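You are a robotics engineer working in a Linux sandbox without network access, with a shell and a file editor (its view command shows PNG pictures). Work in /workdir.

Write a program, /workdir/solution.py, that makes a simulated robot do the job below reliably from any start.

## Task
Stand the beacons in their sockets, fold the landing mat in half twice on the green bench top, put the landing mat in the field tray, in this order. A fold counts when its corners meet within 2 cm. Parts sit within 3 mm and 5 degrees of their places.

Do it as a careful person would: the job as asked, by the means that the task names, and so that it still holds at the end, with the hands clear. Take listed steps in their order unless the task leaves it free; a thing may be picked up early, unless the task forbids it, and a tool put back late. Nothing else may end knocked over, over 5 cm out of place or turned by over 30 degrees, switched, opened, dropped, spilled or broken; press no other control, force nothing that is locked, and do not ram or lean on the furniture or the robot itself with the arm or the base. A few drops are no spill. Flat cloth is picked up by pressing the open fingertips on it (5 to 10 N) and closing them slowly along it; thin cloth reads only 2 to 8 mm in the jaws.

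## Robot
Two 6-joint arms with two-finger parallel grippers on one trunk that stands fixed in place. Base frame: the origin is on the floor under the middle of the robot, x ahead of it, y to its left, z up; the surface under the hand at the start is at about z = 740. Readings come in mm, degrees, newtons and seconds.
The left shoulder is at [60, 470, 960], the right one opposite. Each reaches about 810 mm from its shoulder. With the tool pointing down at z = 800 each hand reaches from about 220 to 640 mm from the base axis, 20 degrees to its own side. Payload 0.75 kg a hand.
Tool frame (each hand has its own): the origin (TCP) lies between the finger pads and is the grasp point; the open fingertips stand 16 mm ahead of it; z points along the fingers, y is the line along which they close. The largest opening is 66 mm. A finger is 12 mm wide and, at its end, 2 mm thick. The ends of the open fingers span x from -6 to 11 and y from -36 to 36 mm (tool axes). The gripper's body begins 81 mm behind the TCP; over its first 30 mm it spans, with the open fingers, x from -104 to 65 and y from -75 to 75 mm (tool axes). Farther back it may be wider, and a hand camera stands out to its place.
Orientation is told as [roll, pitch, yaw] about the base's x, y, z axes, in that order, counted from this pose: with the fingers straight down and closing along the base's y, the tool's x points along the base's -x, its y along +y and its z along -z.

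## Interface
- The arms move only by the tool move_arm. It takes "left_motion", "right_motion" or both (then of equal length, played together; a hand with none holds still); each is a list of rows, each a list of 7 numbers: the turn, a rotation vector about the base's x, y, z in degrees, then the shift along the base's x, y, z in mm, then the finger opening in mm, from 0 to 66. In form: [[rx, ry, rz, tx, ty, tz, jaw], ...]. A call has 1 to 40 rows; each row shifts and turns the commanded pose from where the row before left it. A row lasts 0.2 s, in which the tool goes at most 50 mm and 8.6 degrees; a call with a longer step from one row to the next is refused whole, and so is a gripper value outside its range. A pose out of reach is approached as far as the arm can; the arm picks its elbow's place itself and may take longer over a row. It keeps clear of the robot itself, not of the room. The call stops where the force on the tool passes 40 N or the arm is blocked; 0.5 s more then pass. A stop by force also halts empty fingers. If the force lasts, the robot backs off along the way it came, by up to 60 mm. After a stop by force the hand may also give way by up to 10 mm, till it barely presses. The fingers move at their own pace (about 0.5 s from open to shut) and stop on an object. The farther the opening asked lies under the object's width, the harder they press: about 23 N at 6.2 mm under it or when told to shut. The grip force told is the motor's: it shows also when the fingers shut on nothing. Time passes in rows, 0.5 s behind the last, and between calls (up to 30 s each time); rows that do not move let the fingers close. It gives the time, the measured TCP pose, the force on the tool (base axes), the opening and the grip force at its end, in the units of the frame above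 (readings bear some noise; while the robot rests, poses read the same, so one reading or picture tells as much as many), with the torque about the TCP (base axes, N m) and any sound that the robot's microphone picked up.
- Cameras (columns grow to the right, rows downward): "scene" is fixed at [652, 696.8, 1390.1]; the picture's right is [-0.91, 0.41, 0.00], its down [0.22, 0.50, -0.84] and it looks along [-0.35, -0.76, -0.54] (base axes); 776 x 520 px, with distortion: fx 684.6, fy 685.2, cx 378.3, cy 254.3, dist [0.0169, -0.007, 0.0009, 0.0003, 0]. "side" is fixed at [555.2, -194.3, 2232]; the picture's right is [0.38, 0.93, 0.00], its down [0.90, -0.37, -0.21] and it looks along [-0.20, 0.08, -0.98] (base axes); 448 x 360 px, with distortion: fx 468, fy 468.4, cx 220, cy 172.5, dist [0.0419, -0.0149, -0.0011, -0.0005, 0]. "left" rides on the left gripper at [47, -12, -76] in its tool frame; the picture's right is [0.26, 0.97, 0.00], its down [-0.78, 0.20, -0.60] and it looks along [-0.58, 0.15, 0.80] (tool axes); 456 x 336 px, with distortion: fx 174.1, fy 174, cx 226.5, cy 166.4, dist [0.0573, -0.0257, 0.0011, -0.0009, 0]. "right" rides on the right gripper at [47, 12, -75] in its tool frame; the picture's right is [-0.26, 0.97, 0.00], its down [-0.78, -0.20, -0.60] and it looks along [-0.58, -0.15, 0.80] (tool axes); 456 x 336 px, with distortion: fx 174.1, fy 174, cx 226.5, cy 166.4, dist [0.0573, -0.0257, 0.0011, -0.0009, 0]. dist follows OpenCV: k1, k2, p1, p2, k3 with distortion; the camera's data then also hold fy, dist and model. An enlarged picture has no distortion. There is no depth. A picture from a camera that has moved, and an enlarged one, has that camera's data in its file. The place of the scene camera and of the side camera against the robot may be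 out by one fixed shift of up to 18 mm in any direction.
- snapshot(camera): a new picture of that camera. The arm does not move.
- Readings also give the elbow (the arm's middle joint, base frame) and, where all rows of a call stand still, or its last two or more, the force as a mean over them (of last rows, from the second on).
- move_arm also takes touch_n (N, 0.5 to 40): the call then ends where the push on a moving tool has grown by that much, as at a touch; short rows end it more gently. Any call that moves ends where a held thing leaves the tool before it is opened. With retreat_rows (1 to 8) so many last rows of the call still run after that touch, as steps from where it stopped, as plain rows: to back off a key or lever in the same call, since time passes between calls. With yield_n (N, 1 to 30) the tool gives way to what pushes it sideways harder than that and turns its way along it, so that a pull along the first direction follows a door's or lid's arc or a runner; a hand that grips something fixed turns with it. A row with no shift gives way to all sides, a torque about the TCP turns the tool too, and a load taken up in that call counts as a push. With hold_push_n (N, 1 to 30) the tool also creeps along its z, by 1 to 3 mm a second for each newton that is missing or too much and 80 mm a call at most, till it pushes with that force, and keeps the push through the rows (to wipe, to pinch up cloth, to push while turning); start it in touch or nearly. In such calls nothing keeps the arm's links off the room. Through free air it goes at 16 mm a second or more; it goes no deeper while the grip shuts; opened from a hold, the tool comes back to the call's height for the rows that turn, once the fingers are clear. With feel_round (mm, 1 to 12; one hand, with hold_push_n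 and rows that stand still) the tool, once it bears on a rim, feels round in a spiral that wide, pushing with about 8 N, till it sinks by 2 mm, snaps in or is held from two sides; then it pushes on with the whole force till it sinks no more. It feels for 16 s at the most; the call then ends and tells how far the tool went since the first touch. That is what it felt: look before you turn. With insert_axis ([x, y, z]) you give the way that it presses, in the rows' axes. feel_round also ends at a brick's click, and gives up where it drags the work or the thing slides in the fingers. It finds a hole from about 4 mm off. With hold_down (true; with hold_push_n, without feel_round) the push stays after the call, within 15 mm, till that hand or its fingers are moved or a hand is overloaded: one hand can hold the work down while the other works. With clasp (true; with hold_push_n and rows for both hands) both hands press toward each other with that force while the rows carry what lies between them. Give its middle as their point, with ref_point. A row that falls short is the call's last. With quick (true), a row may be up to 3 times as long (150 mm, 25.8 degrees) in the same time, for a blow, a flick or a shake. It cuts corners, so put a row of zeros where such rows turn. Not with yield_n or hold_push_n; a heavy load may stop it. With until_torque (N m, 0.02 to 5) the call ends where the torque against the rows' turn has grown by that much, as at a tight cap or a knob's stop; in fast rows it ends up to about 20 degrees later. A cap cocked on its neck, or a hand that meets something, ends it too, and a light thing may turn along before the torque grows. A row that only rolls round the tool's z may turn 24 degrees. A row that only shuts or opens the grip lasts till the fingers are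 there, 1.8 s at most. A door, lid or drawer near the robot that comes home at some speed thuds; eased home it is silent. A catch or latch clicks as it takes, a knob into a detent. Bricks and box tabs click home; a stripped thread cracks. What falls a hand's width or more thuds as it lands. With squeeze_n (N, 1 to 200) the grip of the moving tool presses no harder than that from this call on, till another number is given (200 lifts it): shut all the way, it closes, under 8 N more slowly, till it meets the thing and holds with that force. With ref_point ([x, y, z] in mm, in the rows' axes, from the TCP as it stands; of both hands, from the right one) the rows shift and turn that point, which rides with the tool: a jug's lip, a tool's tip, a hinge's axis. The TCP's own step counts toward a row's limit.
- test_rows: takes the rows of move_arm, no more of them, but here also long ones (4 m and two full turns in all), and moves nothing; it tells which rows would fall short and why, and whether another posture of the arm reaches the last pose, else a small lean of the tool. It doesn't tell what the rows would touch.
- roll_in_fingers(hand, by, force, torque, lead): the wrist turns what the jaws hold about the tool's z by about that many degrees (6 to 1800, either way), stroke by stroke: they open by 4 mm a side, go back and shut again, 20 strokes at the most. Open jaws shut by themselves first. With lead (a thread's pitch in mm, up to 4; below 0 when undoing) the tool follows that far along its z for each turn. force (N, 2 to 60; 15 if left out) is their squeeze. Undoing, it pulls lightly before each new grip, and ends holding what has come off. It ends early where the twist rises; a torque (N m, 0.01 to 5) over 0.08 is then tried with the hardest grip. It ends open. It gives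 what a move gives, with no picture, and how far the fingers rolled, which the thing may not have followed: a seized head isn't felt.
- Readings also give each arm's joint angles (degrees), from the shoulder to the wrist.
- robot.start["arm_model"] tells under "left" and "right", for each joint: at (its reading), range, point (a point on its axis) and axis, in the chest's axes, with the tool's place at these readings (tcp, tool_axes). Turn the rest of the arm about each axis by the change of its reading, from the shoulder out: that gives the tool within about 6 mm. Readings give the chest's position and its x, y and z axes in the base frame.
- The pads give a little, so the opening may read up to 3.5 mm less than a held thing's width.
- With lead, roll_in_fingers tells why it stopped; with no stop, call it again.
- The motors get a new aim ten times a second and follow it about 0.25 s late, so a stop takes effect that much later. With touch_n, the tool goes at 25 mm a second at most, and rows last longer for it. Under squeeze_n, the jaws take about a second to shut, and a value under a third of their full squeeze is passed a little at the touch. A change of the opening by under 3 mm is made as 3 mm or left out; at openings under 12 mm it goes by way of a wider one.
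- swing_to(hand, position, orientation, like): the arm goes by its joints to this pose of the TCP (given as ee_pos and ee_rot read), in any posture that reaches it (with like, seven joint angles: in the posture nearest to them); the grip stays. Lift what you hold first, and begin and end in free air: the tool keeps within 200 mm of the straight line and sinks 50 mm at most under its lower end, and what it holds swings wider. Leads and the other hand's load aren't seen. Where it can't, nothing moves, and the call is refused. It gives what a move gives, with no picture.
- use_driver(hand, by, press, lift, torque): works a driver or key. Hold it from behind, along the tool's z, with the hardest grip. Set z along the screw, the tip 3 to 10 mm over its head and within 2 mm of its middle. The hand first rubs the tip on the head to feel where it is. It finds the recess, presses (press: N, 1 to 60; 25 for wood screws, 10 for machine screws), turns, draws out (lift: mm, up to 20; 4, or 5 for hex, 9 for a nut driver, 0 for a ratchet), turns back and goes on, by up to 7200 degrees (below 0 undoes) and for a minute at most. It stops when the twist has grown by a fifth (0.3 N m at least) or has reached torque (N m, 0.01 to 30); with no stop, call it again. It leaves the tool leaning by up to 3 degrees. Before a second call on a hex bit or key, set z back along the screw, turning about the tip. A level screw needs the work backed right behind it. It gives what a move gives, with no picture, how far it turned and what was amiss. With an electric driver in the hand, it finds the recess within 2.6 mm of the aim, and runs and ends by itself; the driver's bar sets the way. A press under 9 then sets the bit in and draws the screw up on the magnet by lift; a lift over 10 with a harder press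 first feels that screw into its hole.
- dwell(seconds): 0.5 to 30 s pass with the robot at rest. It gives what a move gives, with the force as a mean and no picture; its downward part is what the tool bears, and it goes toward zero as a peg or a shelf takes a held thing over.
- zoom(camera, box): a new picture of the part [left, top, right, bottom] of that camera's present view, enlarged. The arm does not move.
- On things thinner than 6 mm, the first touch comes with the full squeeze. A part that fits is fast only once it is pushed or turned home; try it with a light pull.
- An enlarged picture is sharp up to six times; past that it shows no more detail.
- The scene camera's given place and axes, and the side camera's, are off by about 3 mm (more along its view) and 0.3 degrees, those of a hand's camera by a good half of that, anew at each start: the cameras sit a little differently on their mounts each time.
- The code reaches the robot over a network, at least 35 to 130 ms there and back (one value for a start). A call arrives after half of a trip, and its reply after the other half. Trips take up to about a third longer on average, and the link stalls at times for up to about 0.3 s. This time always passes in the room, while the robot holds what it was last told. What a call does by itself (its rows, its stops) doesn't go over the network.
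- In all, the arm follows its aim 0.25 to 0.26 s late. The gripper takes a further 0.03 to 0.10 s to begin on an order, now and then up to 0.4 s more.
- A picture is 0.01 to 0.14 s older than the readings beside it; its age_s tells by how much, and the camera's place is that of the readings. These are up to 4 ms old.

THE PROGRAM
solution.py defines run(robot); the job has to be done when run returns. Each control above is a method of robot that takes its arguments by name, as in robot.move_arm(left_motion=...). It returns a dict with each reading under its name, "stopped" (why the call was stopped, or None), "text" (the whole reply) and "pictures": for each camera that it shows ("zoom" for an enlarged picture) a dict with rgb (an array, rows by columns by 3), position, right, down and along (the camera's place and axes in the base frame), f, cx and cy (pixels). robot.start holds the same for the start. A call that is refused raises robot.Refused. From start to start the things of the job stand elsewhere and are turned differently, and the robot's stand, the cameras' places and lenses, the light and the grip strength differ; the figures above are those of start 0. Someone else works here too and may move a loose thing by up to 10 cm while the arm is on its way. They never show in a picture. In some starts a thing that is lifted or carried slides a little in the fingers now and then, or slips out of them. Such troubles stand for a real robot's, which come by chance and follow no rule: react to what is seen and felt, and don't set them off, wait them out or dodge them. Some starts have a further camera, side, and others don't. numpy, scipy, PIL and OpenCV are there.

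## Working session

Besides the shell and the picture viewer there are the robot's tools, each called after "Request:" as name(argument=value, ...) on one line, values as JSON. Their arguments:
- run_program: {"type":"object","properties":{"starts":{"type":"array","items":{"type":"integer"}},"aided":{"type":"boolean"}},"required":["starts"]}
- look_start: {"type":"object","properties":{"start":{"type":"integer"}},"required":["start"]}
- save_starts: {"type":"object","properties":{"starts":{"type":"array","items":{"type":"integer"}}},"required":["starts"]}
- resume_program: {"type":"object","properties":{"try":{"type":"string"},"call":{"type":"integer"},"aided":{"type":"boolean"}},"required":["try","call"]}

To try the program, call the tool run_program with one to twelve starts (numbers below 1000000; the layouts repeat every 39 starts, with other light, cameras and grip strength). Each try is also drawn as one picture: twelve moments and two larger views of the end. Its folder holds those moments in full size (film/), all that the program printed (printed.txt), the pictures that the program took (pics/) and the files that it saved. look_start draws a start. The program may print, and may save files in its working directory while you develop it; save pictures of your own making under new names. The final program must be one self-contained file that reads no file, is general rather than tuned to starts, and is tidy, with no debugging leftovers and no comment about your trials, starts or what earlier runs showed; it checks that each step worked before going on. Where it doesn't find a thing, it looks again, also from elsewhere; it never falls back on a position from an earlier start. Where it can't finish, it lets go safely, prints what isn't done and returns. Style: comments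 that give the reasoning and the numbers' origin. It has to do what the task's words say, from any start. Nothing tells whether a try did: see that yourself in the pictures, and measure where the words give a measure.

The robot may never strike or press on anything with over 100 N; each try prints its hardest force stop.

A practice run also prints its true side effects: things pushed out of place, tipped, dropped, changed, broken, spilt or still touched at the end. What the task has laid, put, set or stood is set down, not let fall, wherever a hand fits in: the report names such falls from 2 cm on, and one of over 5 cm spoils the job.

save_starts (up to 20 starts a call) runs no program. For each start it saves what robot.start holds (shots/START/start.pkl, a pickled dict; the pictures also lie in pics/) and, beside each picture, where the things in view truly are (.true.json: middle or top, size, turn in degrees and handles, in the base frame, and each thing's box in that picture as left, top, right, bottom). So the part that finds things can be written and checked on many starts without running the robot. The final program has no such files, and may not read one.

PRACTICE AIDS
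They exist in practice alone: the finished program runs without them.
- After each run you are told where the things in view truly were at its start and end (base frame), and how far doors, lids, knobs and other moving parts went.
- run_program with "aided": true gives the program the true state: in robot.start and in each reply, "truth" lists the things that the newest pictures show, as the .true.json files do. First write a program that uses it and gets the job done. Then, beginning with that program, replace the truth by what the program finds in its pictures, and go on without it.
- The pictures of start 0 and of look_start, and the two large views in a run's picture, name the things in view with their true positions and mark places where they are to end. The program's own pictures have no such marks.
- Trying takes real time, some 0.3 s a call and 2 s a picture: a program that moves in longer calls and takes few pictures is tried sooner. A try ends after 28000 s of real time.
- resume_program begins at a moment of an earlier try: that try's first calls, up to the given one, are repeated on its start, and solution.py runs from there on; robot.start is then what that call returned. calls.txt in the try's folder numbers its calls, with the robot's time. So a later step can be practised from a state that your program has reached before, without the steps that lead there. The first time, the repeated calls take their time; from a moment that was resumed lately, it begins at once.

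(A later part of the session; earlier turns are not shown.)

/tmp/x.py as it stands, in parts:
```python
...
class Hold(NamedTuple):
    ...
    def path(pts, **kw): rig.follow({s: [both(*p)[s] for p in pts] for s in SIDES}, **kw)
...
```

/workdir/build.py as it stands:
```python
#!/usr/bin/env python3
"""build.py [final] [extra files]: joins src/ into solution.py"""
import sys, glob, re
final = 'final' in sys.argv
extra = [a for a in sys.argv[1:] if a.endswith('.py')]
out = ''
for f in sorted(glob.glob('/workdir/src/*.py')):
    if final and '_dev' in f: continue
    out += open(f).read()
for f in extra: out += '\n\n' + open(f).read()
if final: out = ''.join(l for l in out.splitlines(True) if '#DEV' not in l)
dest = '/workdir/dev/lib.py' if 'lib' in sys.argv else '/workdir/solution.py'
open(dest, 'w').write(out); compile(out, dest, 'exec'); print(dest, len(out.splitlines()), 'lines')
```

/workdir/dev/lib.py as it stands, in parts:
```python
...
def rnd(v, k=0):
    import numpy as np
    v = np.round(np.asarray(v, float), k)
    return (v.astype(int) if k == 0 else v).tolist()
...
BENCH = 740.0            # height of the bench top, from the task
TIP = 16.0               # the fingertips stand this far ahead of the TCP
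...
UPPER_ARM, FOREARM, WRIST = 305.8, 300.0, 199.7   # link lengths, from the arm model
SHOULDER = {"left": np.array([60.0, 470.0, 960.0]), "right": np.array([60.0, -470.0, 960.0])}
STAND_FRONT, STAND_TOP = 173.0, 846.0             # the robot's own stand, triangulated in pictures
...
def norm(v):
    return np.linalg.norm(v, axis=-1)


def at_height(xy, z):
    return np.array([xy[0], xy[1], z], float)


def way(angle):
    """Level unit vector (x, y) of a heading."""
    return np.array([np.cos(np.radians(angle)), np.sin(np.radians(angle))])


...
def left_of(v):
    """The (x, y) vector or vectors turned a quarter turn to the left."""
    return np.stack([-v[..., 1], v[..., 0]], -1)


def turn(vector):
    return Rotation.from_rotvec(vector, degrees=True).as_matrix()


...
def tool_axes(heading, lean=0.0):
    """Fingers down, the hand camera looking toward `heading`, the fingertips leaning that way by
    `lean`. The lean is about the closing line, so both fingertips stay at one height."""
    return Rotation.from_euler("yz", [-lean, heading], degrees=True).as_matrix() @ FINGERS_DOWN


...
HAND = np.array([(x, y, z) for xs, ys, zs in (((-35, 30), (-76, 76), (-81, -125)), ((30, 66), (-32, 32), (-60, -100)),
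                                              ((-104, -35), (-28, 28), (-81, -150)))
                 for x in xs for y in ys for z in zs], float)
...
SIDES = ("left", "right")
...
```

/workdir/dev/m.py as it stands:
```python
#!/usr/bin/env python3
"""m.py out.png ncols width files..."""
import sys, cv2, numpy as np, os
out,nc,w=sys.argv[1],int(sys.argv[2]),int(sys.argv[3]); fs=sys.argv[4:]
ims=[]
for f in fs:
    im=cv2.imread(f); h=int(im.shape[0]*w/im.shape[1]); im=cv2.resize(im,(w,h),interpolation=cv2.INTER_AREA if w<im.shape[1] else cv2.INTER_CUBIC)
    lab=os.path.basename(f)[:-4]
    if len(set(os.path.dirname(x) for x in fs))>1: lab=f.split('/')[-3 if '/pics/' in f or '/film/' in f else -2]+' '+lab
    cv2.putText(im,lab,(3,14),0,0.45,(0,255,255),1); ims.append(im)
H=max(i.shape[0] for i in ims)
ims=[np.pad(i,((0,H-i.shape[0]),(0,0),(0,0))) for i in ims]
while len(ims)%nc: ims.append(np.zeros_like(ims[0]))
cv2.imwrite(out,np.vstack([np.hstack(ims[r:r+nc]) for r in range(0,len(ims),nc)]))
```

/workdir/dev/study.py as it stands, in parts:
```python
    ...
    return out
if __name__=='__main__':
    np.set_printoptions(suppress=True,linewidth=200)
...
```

```bash
cd /workdir
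for s in 0 1 6 12 3 7 9 15 24 27; do echo "== $s"; grep -E "^(V|PREDRAG|PINCH|LAID|FOLD|TURNED|TROUBLE)" runs/015_start$s/log.txt | sed 's/, /,/g; s/ tips \[\[.*//; s/PINCH [0-9 ]*//; s/ rel$//' | cut -c1-130 | tr '\n' ';' ; echo; done; grep TEST runs/015_start0/log.txt
```

```text
== 0
V U 25 0;PREDRAG left 26 [236,321];{'left': 1.6,'right': 1.7};LAID U [[323,193,868],[319,-192,878],[560,-170,740],[553,145,743]];FOLD1 [[562,165,740],[584,-190,743],[567,-172,740],[526,146,740]] err [36,19,0] [17,-18,3];TURNED [[606,-21,740],[258,-95,740],[284,-79,740],[587,-12,740]] err [19,-9,0] [-26,-16,0];{'left': 0.0,'right': 1.8};{'left': 0.0};
== 1
V U 25 0;TROUBLE the beacon is no longer where it stood;{'left': 1.5,'right': 1.5};LAID U [[332,177,851],[318,-186,870],[582,-158,740],[571,158,750]];FOLD1 [[576,170,740],[590,-175,743],[581,-158,740],[561,162,740]] err [15,8,0] [9,-17,3];TURNED [[591,9,740],[280,-113,744],[295,-95,740],[585,8,740]] err [6,1,0] [-15,-18,4];{'left': 1.8,'right': 0.0};{'right': 0.0};
== 6
V U 48 0;PREDRAG left 59 [203,278];{'left': 0.0,'right': 1.6};{'left': 1.9};LAID U [[327,176,869],[328,-191,876],[557,-154,744],[530,178,740]];FOLD1 [[557,174,740],[589,-163,743],[552,-159,740],[528,177,740]] err [29,-3,0] [37,-4,3];TURNED [[630,91,740],[579,-192,744],[542,-180,740],[615,84,742]] err [15,7,-2] [37,-12,4];{'left': 1.6,'right': 1.6};FOLD2 [[545,123,740],[513,-182,740],[528,-189,743],[540,105,753]] max 312;
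== 12
V U 25 1;PREDRAG left 67 [195,269];PREDRAG right 37 [225,-21];{'left': 1.4,'right': 1.4};LAID U [[314,174,876],[314,-196,892],[538,-183,753],[553,125,740]];FOLD1 [[554,138,740],[556,-214,742],[543,-191,740],[529,135,741]] err [25,3,-1] [13,-23,2];TURNED [[521,37,740],[379,-129,745],[378,-92,751],[504,48,743]] err [17,-11,-3] [1,-37,-6];{'left': 0.0,'right': 1.8};{'left': 0.0};
== 3
V U 48 1;{'left': 1.6,'right': 1.4};LAID U [[317,193,886],[313,-178,870],[557,-159,740],[554,158,740]];FOLD1 [[566,177,741],[554,-174,744],[559,-162,740],[556,170,740]] err [10,7,1] [-5,-12,4];TURNED [[605,-36,742],[267,-93,746],[287,-92,743],[599,-24,740]] err [6,-12,2] [-20,-1,3];{'left': 1.6,'right': 1.6};FOLD2 [[593,-35,743],[454,-18,744],[481,-48,744],[582,-10,740]] max 140;
== 7
V U 25 0;{'left': 0.0,'right': 1.6};{'left': 1.8};LAID U [[320,191,861],[319,-194,865],[547,-167,740],[537,178,740]];FOLD1 [[551,187,750],[557,-169,744],[544,-168,740],[535,184,740]] err [16,3,10] [13,-1,4];TURNED [[603,-37,747],[260,-105,744],[265,-80,740],[593,-24,740]] err [10,-13,7] [-5,-25,4];{'left': 1.8,'right': 0.0};{'right': 0.0};
== 9
V R 48 1;{'left': 0.0,'right': 1.5};{'left': 0.0};{'left': 1.5};LAID R [[520,160,847],[528,-180,881],[358,-115,765],[344,215,740]];LAID U [[294,159,835],[306,-181,869],[526,-140,740],[513,194,740]];FOLD1 [[492,184,762],[537,-145,741],[495,-134,740],[518,197,740]] err [-26,-13,22] [42,-11,1];TURNED [[562,2,758],[257,-106,741],[277,-73,740],[576,-14,740]] err [-14,16,18] [-20,-33,1];{'left': 1.9,'right': 1.9};FOLD2 [[550,-7,742],[564,-44,752],[505,-2,752],[560,-14,740]] max 72;
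== 15
V R 100 0;{'left': 1.6,'right': 1.4};LAID R [[535,195,872],[532,-176,864],[280,-168,752],[280,188,742]];LAID U [[315,191,867],[314,-183,858],[552,-158,740],[558,157,755]];FOLD1 [[567,179,747],[550,-175,746],[558,-161,740],[560,157,740]] err [7,22,7] [-8,-14,6];TURNED [[595,-15,740],[289,-92,746],[313,-88,743],[580,-21,740]] err [15,6,0] [-24,-4,3];{'left': 1.7,'right': 1.7};FOLD2 [[585,-25,743],[609,11,740],[592,-17,745],[566,-20,740]] max 53;
== 24
V R 10 1;{'left': 1.3,'right': 1.6};LAID R [[548,181,868],[547,-182,852],[396,-144,765],[390,129,740]];LAID U [[316,187,867],[315,-186,857],[490,-172,740],[486,126,777]];FOLD1 [[496,154,740],[493,-194,748],[522,-192,740],[484,132,741]] err [12,22,-1] [-29,-2,8];TURNED [[593,5,743],[265,-56,740],[293,-90,740],[573,-9,740]] err [20,14,3] [-28,34,0];{'left': 1.6,'right': 1.8};FOLD2 [[592,-7,740],[561,57,745],[604,-36,744],[562,-16,740]] max 102;
== 27
V U 100 0;{'left': 1.6,'right': 1.6};LAID U [[585,-164,740],[312,-182,863],[502,-170,740],[385,-147,753]];FOLD1 [[578,-174,742],[590,-234,745],[500,-171,740],[381,-175,753]] err [197,1,-11] [90,-63,5];TURNED [[578,-174,742],[590,-235,745],[500,-171,740],[381,-175,753]] err [197,1,-11] [90,-64,5];{'left': 0.0,'right': 1.9};{'left': 0.0};
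TEST 245 every row is in reach
TEST 230 right hand would fall short: row 4 (row 4: the arm would meet the robot's body; short by 9.0 mm and 0.0 degrees; no clear posture reaches the last pose from here; it does with the tool turned by [-11.0, 10.0, 0.0] degrees about the base axes)
TEST 215 right hand would fall short: row 2, 3, 4 (row 2: the arm would meet the robot's body; short by 9.0 mm and 0.0 degrees; no clear posture reaches the last pose from here; it does with the tool turned by [-22.0, 21.0, -1.0] degrees about the base axes)
TEST 200 right hand would fall short: row 2, 3, 4 (row 2: the arm would meet the robot's body; short by 24.0 mm and 0.0 degrees; no clear posture reaches the last pose from here)
```

```bash
cd /workdir && L=""; for s in 0 1 6 12 3 7 9 15 24 27; do L="$L $(ls runs/015_start$s/d*_mat.png | tail -3)"; done; python3 dev/m.py view/a.png 6 320 $L
```

```text
(no output)
```

View /workdir/view/a.png

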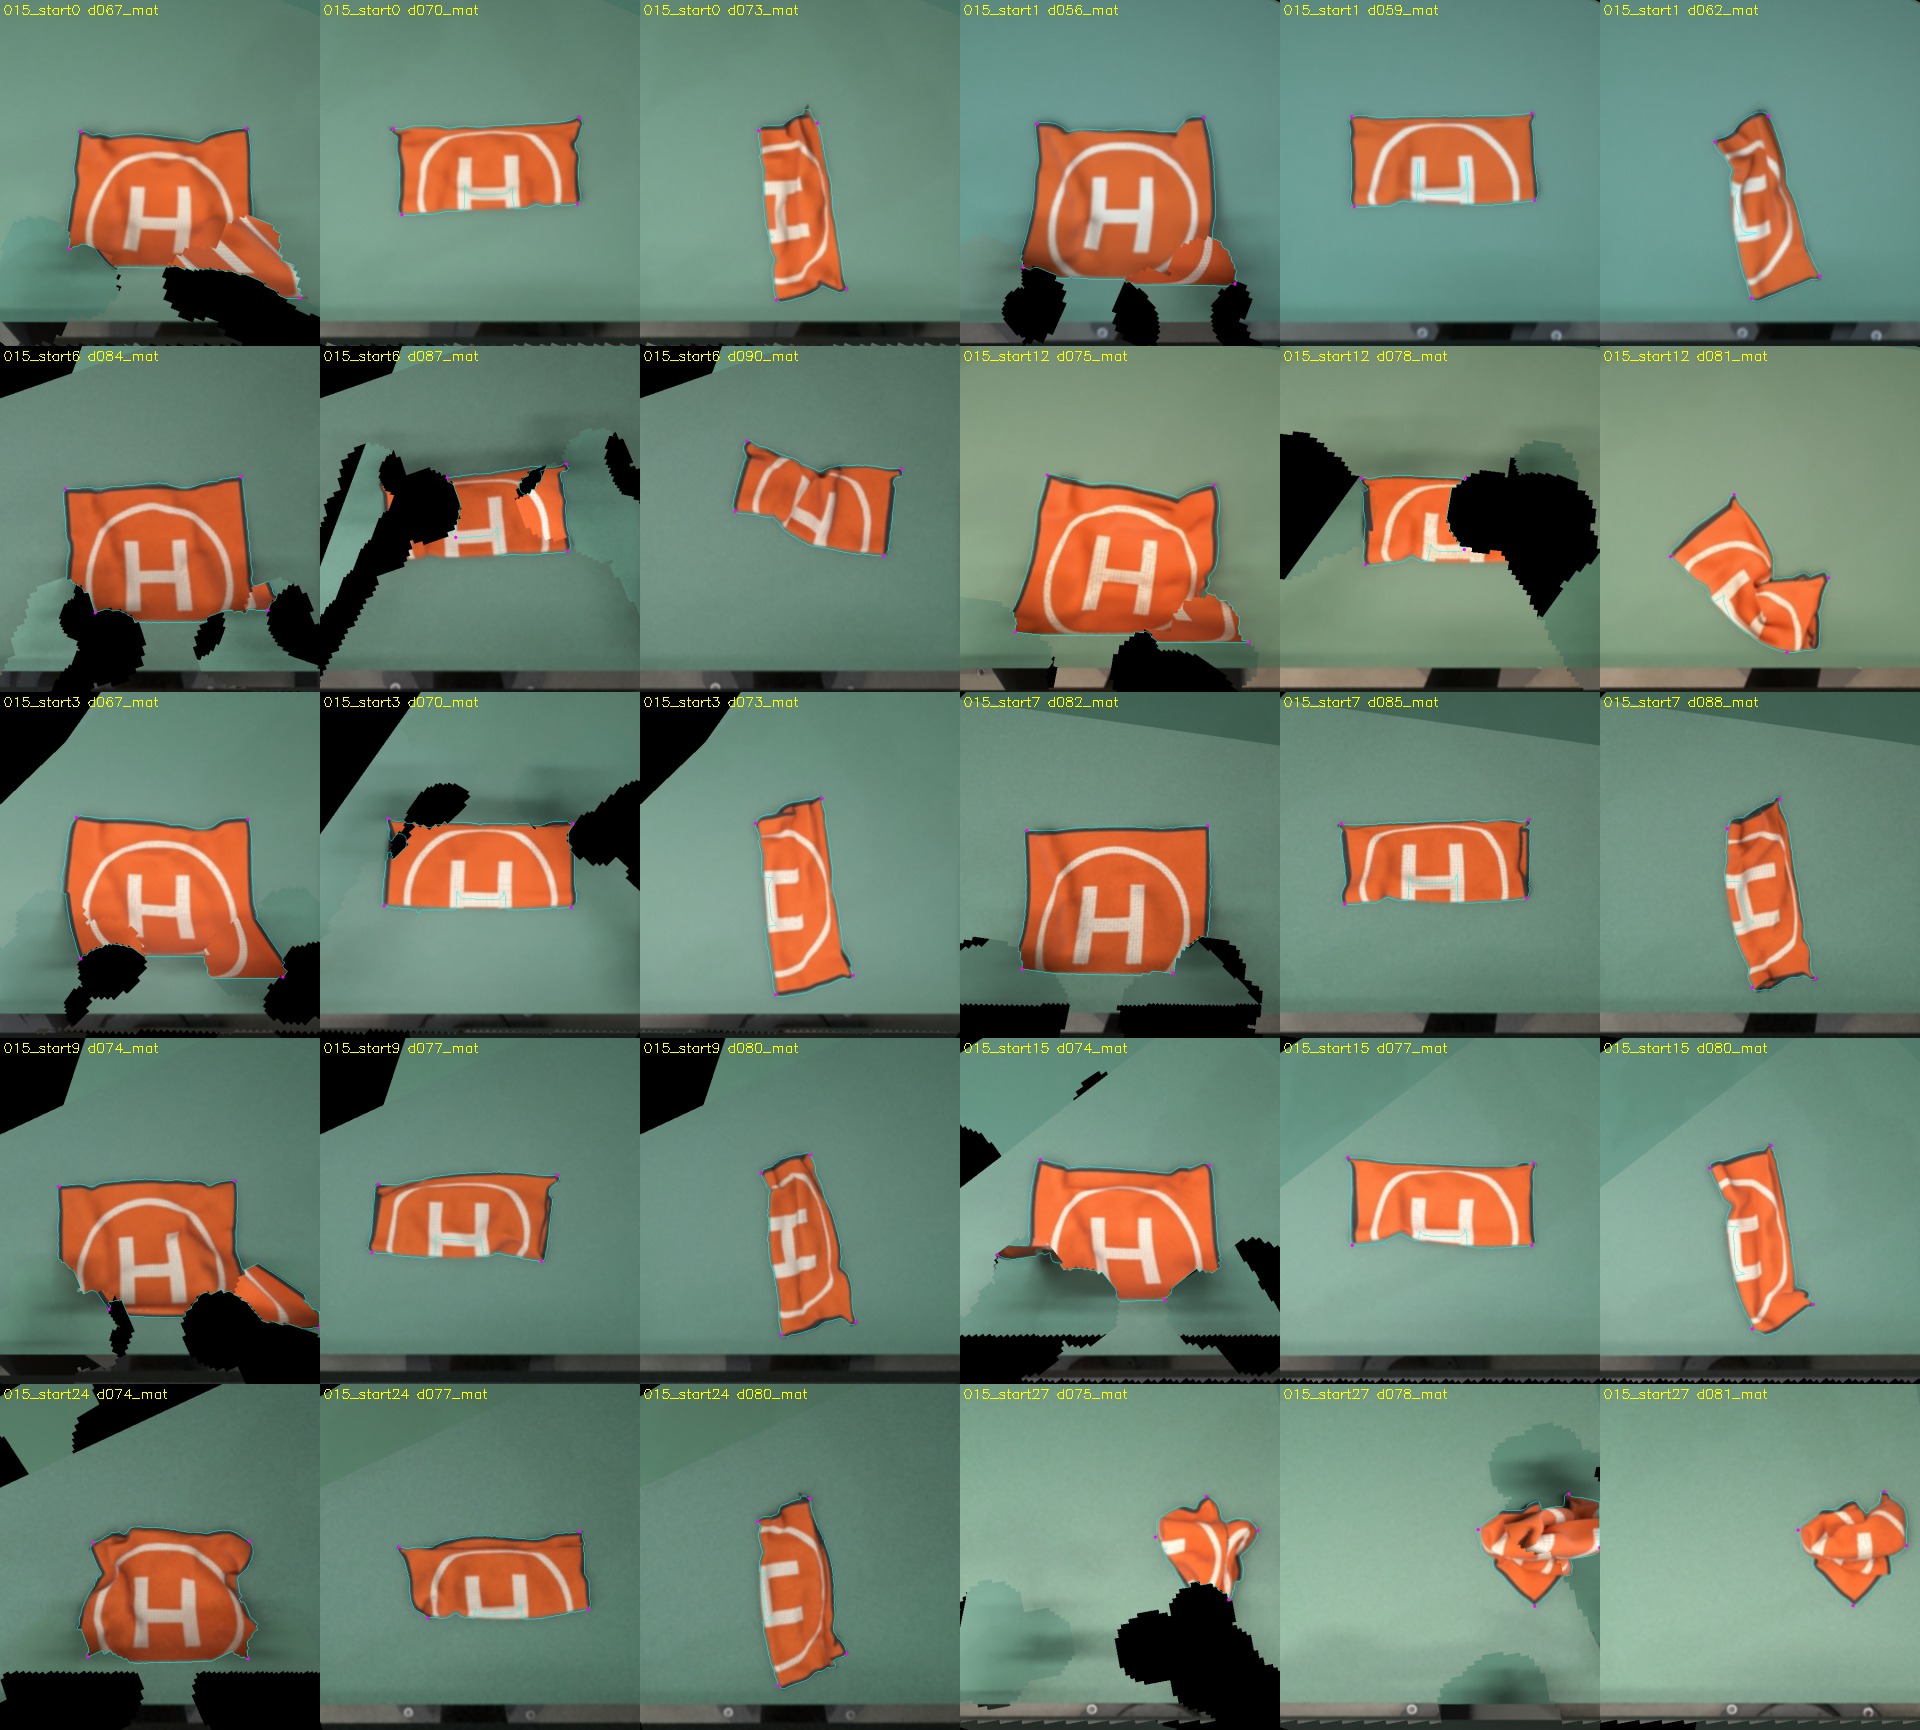

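```bash
cd /workdir
./build.py lib >/dev/null; cat > dev/search.py <<'E'
import sys; sys.path.insert(0,'/workdir/dev')
from lib import *
import multiprocessing as mp
def spare_v(side,p,Rs):
    d=p-(TIP+WRIST)*Rs[:,:,2]-SHOULDER[side]; out=np.hypot(d[:,0],d[:,1]); e=UPPER_ARM*way(9.0)
    return np.where(d[:,2]>out*np.tan(np.radians(9)),UPPER_ARM+FOREARM-np.hypot(out,d[:,2]),np.where(out<e[0],FOREARM,FOREARM-np.hypot(out-e[0],d[:,2]-e[1])))
def clear_v(p,Rs):
    c=p+np.einsum('nij,kj->nki',Rs,HAND-[0,0,TIP]); return np.minimum(np.maximum(c[...,0]-168,c[...,2]-STAND_TOP).min(1),c[...,2].min(1)-BENCH-8)
def fam(hd,axis,leans,tilts):
    ps=[(l,t) for l in leans for t in tilts]
    return ps,np.array([turn(t*at_height(axis,0))@tool_axes(hd,l) for l,t in ps])
BODY=np.array([(x,y,z) for xs,ys,zs in (((-35,30),(-76,-38,0,38,76),(-81,-125)),((66,),(-32,32),(-60,-100)),((-104,-70),(-28,28),(-81,-115,-150)),((-30,30),(-35,35),(-160,-200))) for x in xs for y in ys for z in zs],float)-[0,0,TIP]
def gap(p,R,q,S): return norm((p+BODY@R.T)[:,None]-(q+BODY@S.T)[None]).min()
def job(al):
    n=way(al); t=left_of(n); W,Hl=85,172; out=[]
    F1={s:fam(al-90*k,-t,range(-10,41,10),(-15,0,15,30)) for s,k in (('left',1),('right',-1))}
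    FH={s:fam(al-90*k,-t,range(-10,46,11),range(-45,46,15)) for s,k in (('left',1),('right',-1))}
    for e in (1,-1):
      for far in SIDES:
        near=SIDES[1-SIDES.index(far)]; sg={far:1,near:-1}
        opts={}
        for s in SIDES:
            o=[(hd,l) for hd in (al,al+180) for l in range(-30,46,15)]
            opts[s]=(o,np.array([tool_axes(*x) for x in o]))
        rel={s:[np.array([turn(tt*e*at_height(n,0))@tool_axes(hd,l+dl) for tt in (-20,-10,0,15,30,40) for dl in (-10,0,10)]) for hd,l in opts[s][0]] for s in SIDES}
        G=np.array([[gap(at_height(70*n,0),R,at_height(-70*n,0),S) for S in opts[near][1]] for R in opts[far][1]])
        best=(-1e9,)
        for cx in range(290,520,15):
          for cy in range(-120,121,15):
            c=np.array([cx,cy]); pts=[c+a*W*n+b*Hl*t for a in (1,-1) for b in (1,-1)]
            if min(p[0] for p in pts)<210 or min(p[1] for p in pts)<-300: continue
            m1=[]
            for s,k in (('left',1),('right',-1)):
                for off,h,F in ((W+35,365,FH),(-W-20,170,FH),(W,8,F1)):
                    p=at_height(c+off*n+k*162*t,BENCH+h); m1.append(np.minimum(spare_v(s,p,F[s][1]),clear_v(p,F[s][1])+10).max())
            if min(m1)<best[0]: continue
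            ok={}
            for s in SIDES:
                p=at_height(c+sg[s]*70*n+e*(Hl-15)*t,BENCH+1); q=at_height(c+sg[s]*70*n-e*(Hl-8)*t,BENCH+12)
                ok[s]=np.minimum(np.minimum(spare_v(s,p,opts[s][1]),clear_v(p,opts[s][1])+10),[np.minimum(spare_v(s,q,R),clear_v(q,R)+10).max() for R in rel[s]])
            M=np.minimum(np.minimum(ok[far][:,None],ok[near][None]),G-15); i,j=np.unravel_index(M.argmax(),M.shape)
            m=min(min(m1),M.max())
            if m>best[0]: best=(round(m),al,'from',e,'far',far,(cx,cy),opts[far][0][i],opts[near][0][j],rnd(m1),round(M.max()))
        out.append(best)
    return max(out,key=lambda b:b[0])
if __name__=='__main__':
    with mp.Pool(4) as P:
        for r in P.map(job,range(0,91,10)): print(r)
E
nproc; time python3 dev/search.py; python3 - <<'E'
import sys; sys.path.insert(0,'/workdir/dev')
from lib import *
# check: tilt sign; e=+1 -> travel toward -t, crease lies toward +t
n=way(0); print((turn(30*at_height(n,0))@tool_axes(0))[:,2])
E
```

```text
2
(-23, 0, 'from', 1, 'far', 'right', (305, -45), (0, 45), (0, 15), [193, 151, 86, 229, 151, 87], -23)
(-26, 10, 'from', -1, 'far', 'left', (335, 75), (10, 30), (10, 30), [249, 151, 87, 119, 149, 75], -26)
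(-23, 20, 'from', 1, 'far', 'left', (350, 30), (20, 30), (20, 15), [249, 151, 87, 84, 156, 75], -23)
(-18, 30, 'from', 1, 'far', 'left', (395, 75), (30, 0), (30, 30), [249, 151, 87, -10, 164, 39], -18)
(-33, 40, 'from', 1, 'far', 'left', (395, 60), (40, 15), (40, 15), [253, 151, 87, -33, 179, 17], -24)
(-47, 50, 'from', 1, 'far', 'left', (410, 30), (50, -15), (50, -15), [246, 138, 87, -47, 180, 1], -44)
(-49, 60, 'from', 1, 'far', 'left', (410, 0), (60, -15), (60, -30), [249, 124, 87, -49, 183, -1], -43)
(-43, 70, 'from', 1, 'far', 'left', (410, -45), (70, -30), (70, -30), [249, 110, 77, -43, 182, 7], -41)
(-27, 80, 'from', 1, 'far', 'left', (395, -90), (80, -30), (80, -30), [222, 83, 40, -27, 167, 26], -20)
(-27, 90, 'from', 1, 'far', 'left', (395, -120), (270, 45), (90, 0), [165, 37, 23, -27, 126, 26], 1)
[ 0.         0.5       -0.8660254]
real	0m5.326s
user	0m10.216s
sys	0m0.067s
```

```bash
cd /workdir && wc -l src/* dev/*.py && cat build.py
```

```text
    45 src/05_dev.py
   136 src/10_geometry.py
   239 src/20_vision.py
   152 src/22_kit.py
    64 src/25_mat.py
   151 src/30_rig.py
    82 src/35_room.py
   184 src/40_beacons.py
    13 dev/after.py
    66 dev/base0.py
    47 dev/c0.py
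    78 dev/c1.py
    12 dev/cam.py
    29 dev/camerr.py
     3 dev/col.py
    12 dev/e1.py
    23 dev/e2.py
    20 dev/e3.py
    15 dev/e4.py
    58 dev/e5.py
    14 dev/e6.py
    26 dev/e7.py
    73 dev/e8.py
   107 dev/e9.py
    22 dev/kin.py
  1053 dev/lib.py
    14 dev/m.py
    27 dev/mont.py
     3 dev/pio.py
    48 dev/search.py
    36 dev/study.py
    18 dev/summ.py
    11 dev/t_b.py
    20 dev/t_kit.py
    13 dev/t_mat.py
    15 dev/t_tray.py
   110 dev/vis0.py
  3039 total
#!/usr/bin/env python3
"""build.py [final] [extra files]: joins src/ into solution.py"""
import sys, glob, re
final = 'final' in sys.argv
extra = [a for a in sys.argv[1:] if a.endswith('.py')]
out = ''
for f in sorted(glob.glob('/workdir/src/*.py')):
    if final and '_dev' in f: continue
    out += open(f).read()
for f in extra: out += '\n\n' + open(f).read()
if final: out = ''.join(l for l in out.splitlines(True) if '#DEV' not in l)
dest = '/workdir/dev/lib.py' if 'lib' in sys.argv else '/workdir/solution.py'
open(dest, 'w').write(out); compile(out, dest, 'exec'); print(dest, len(out.splitlines()), 'lines')
```

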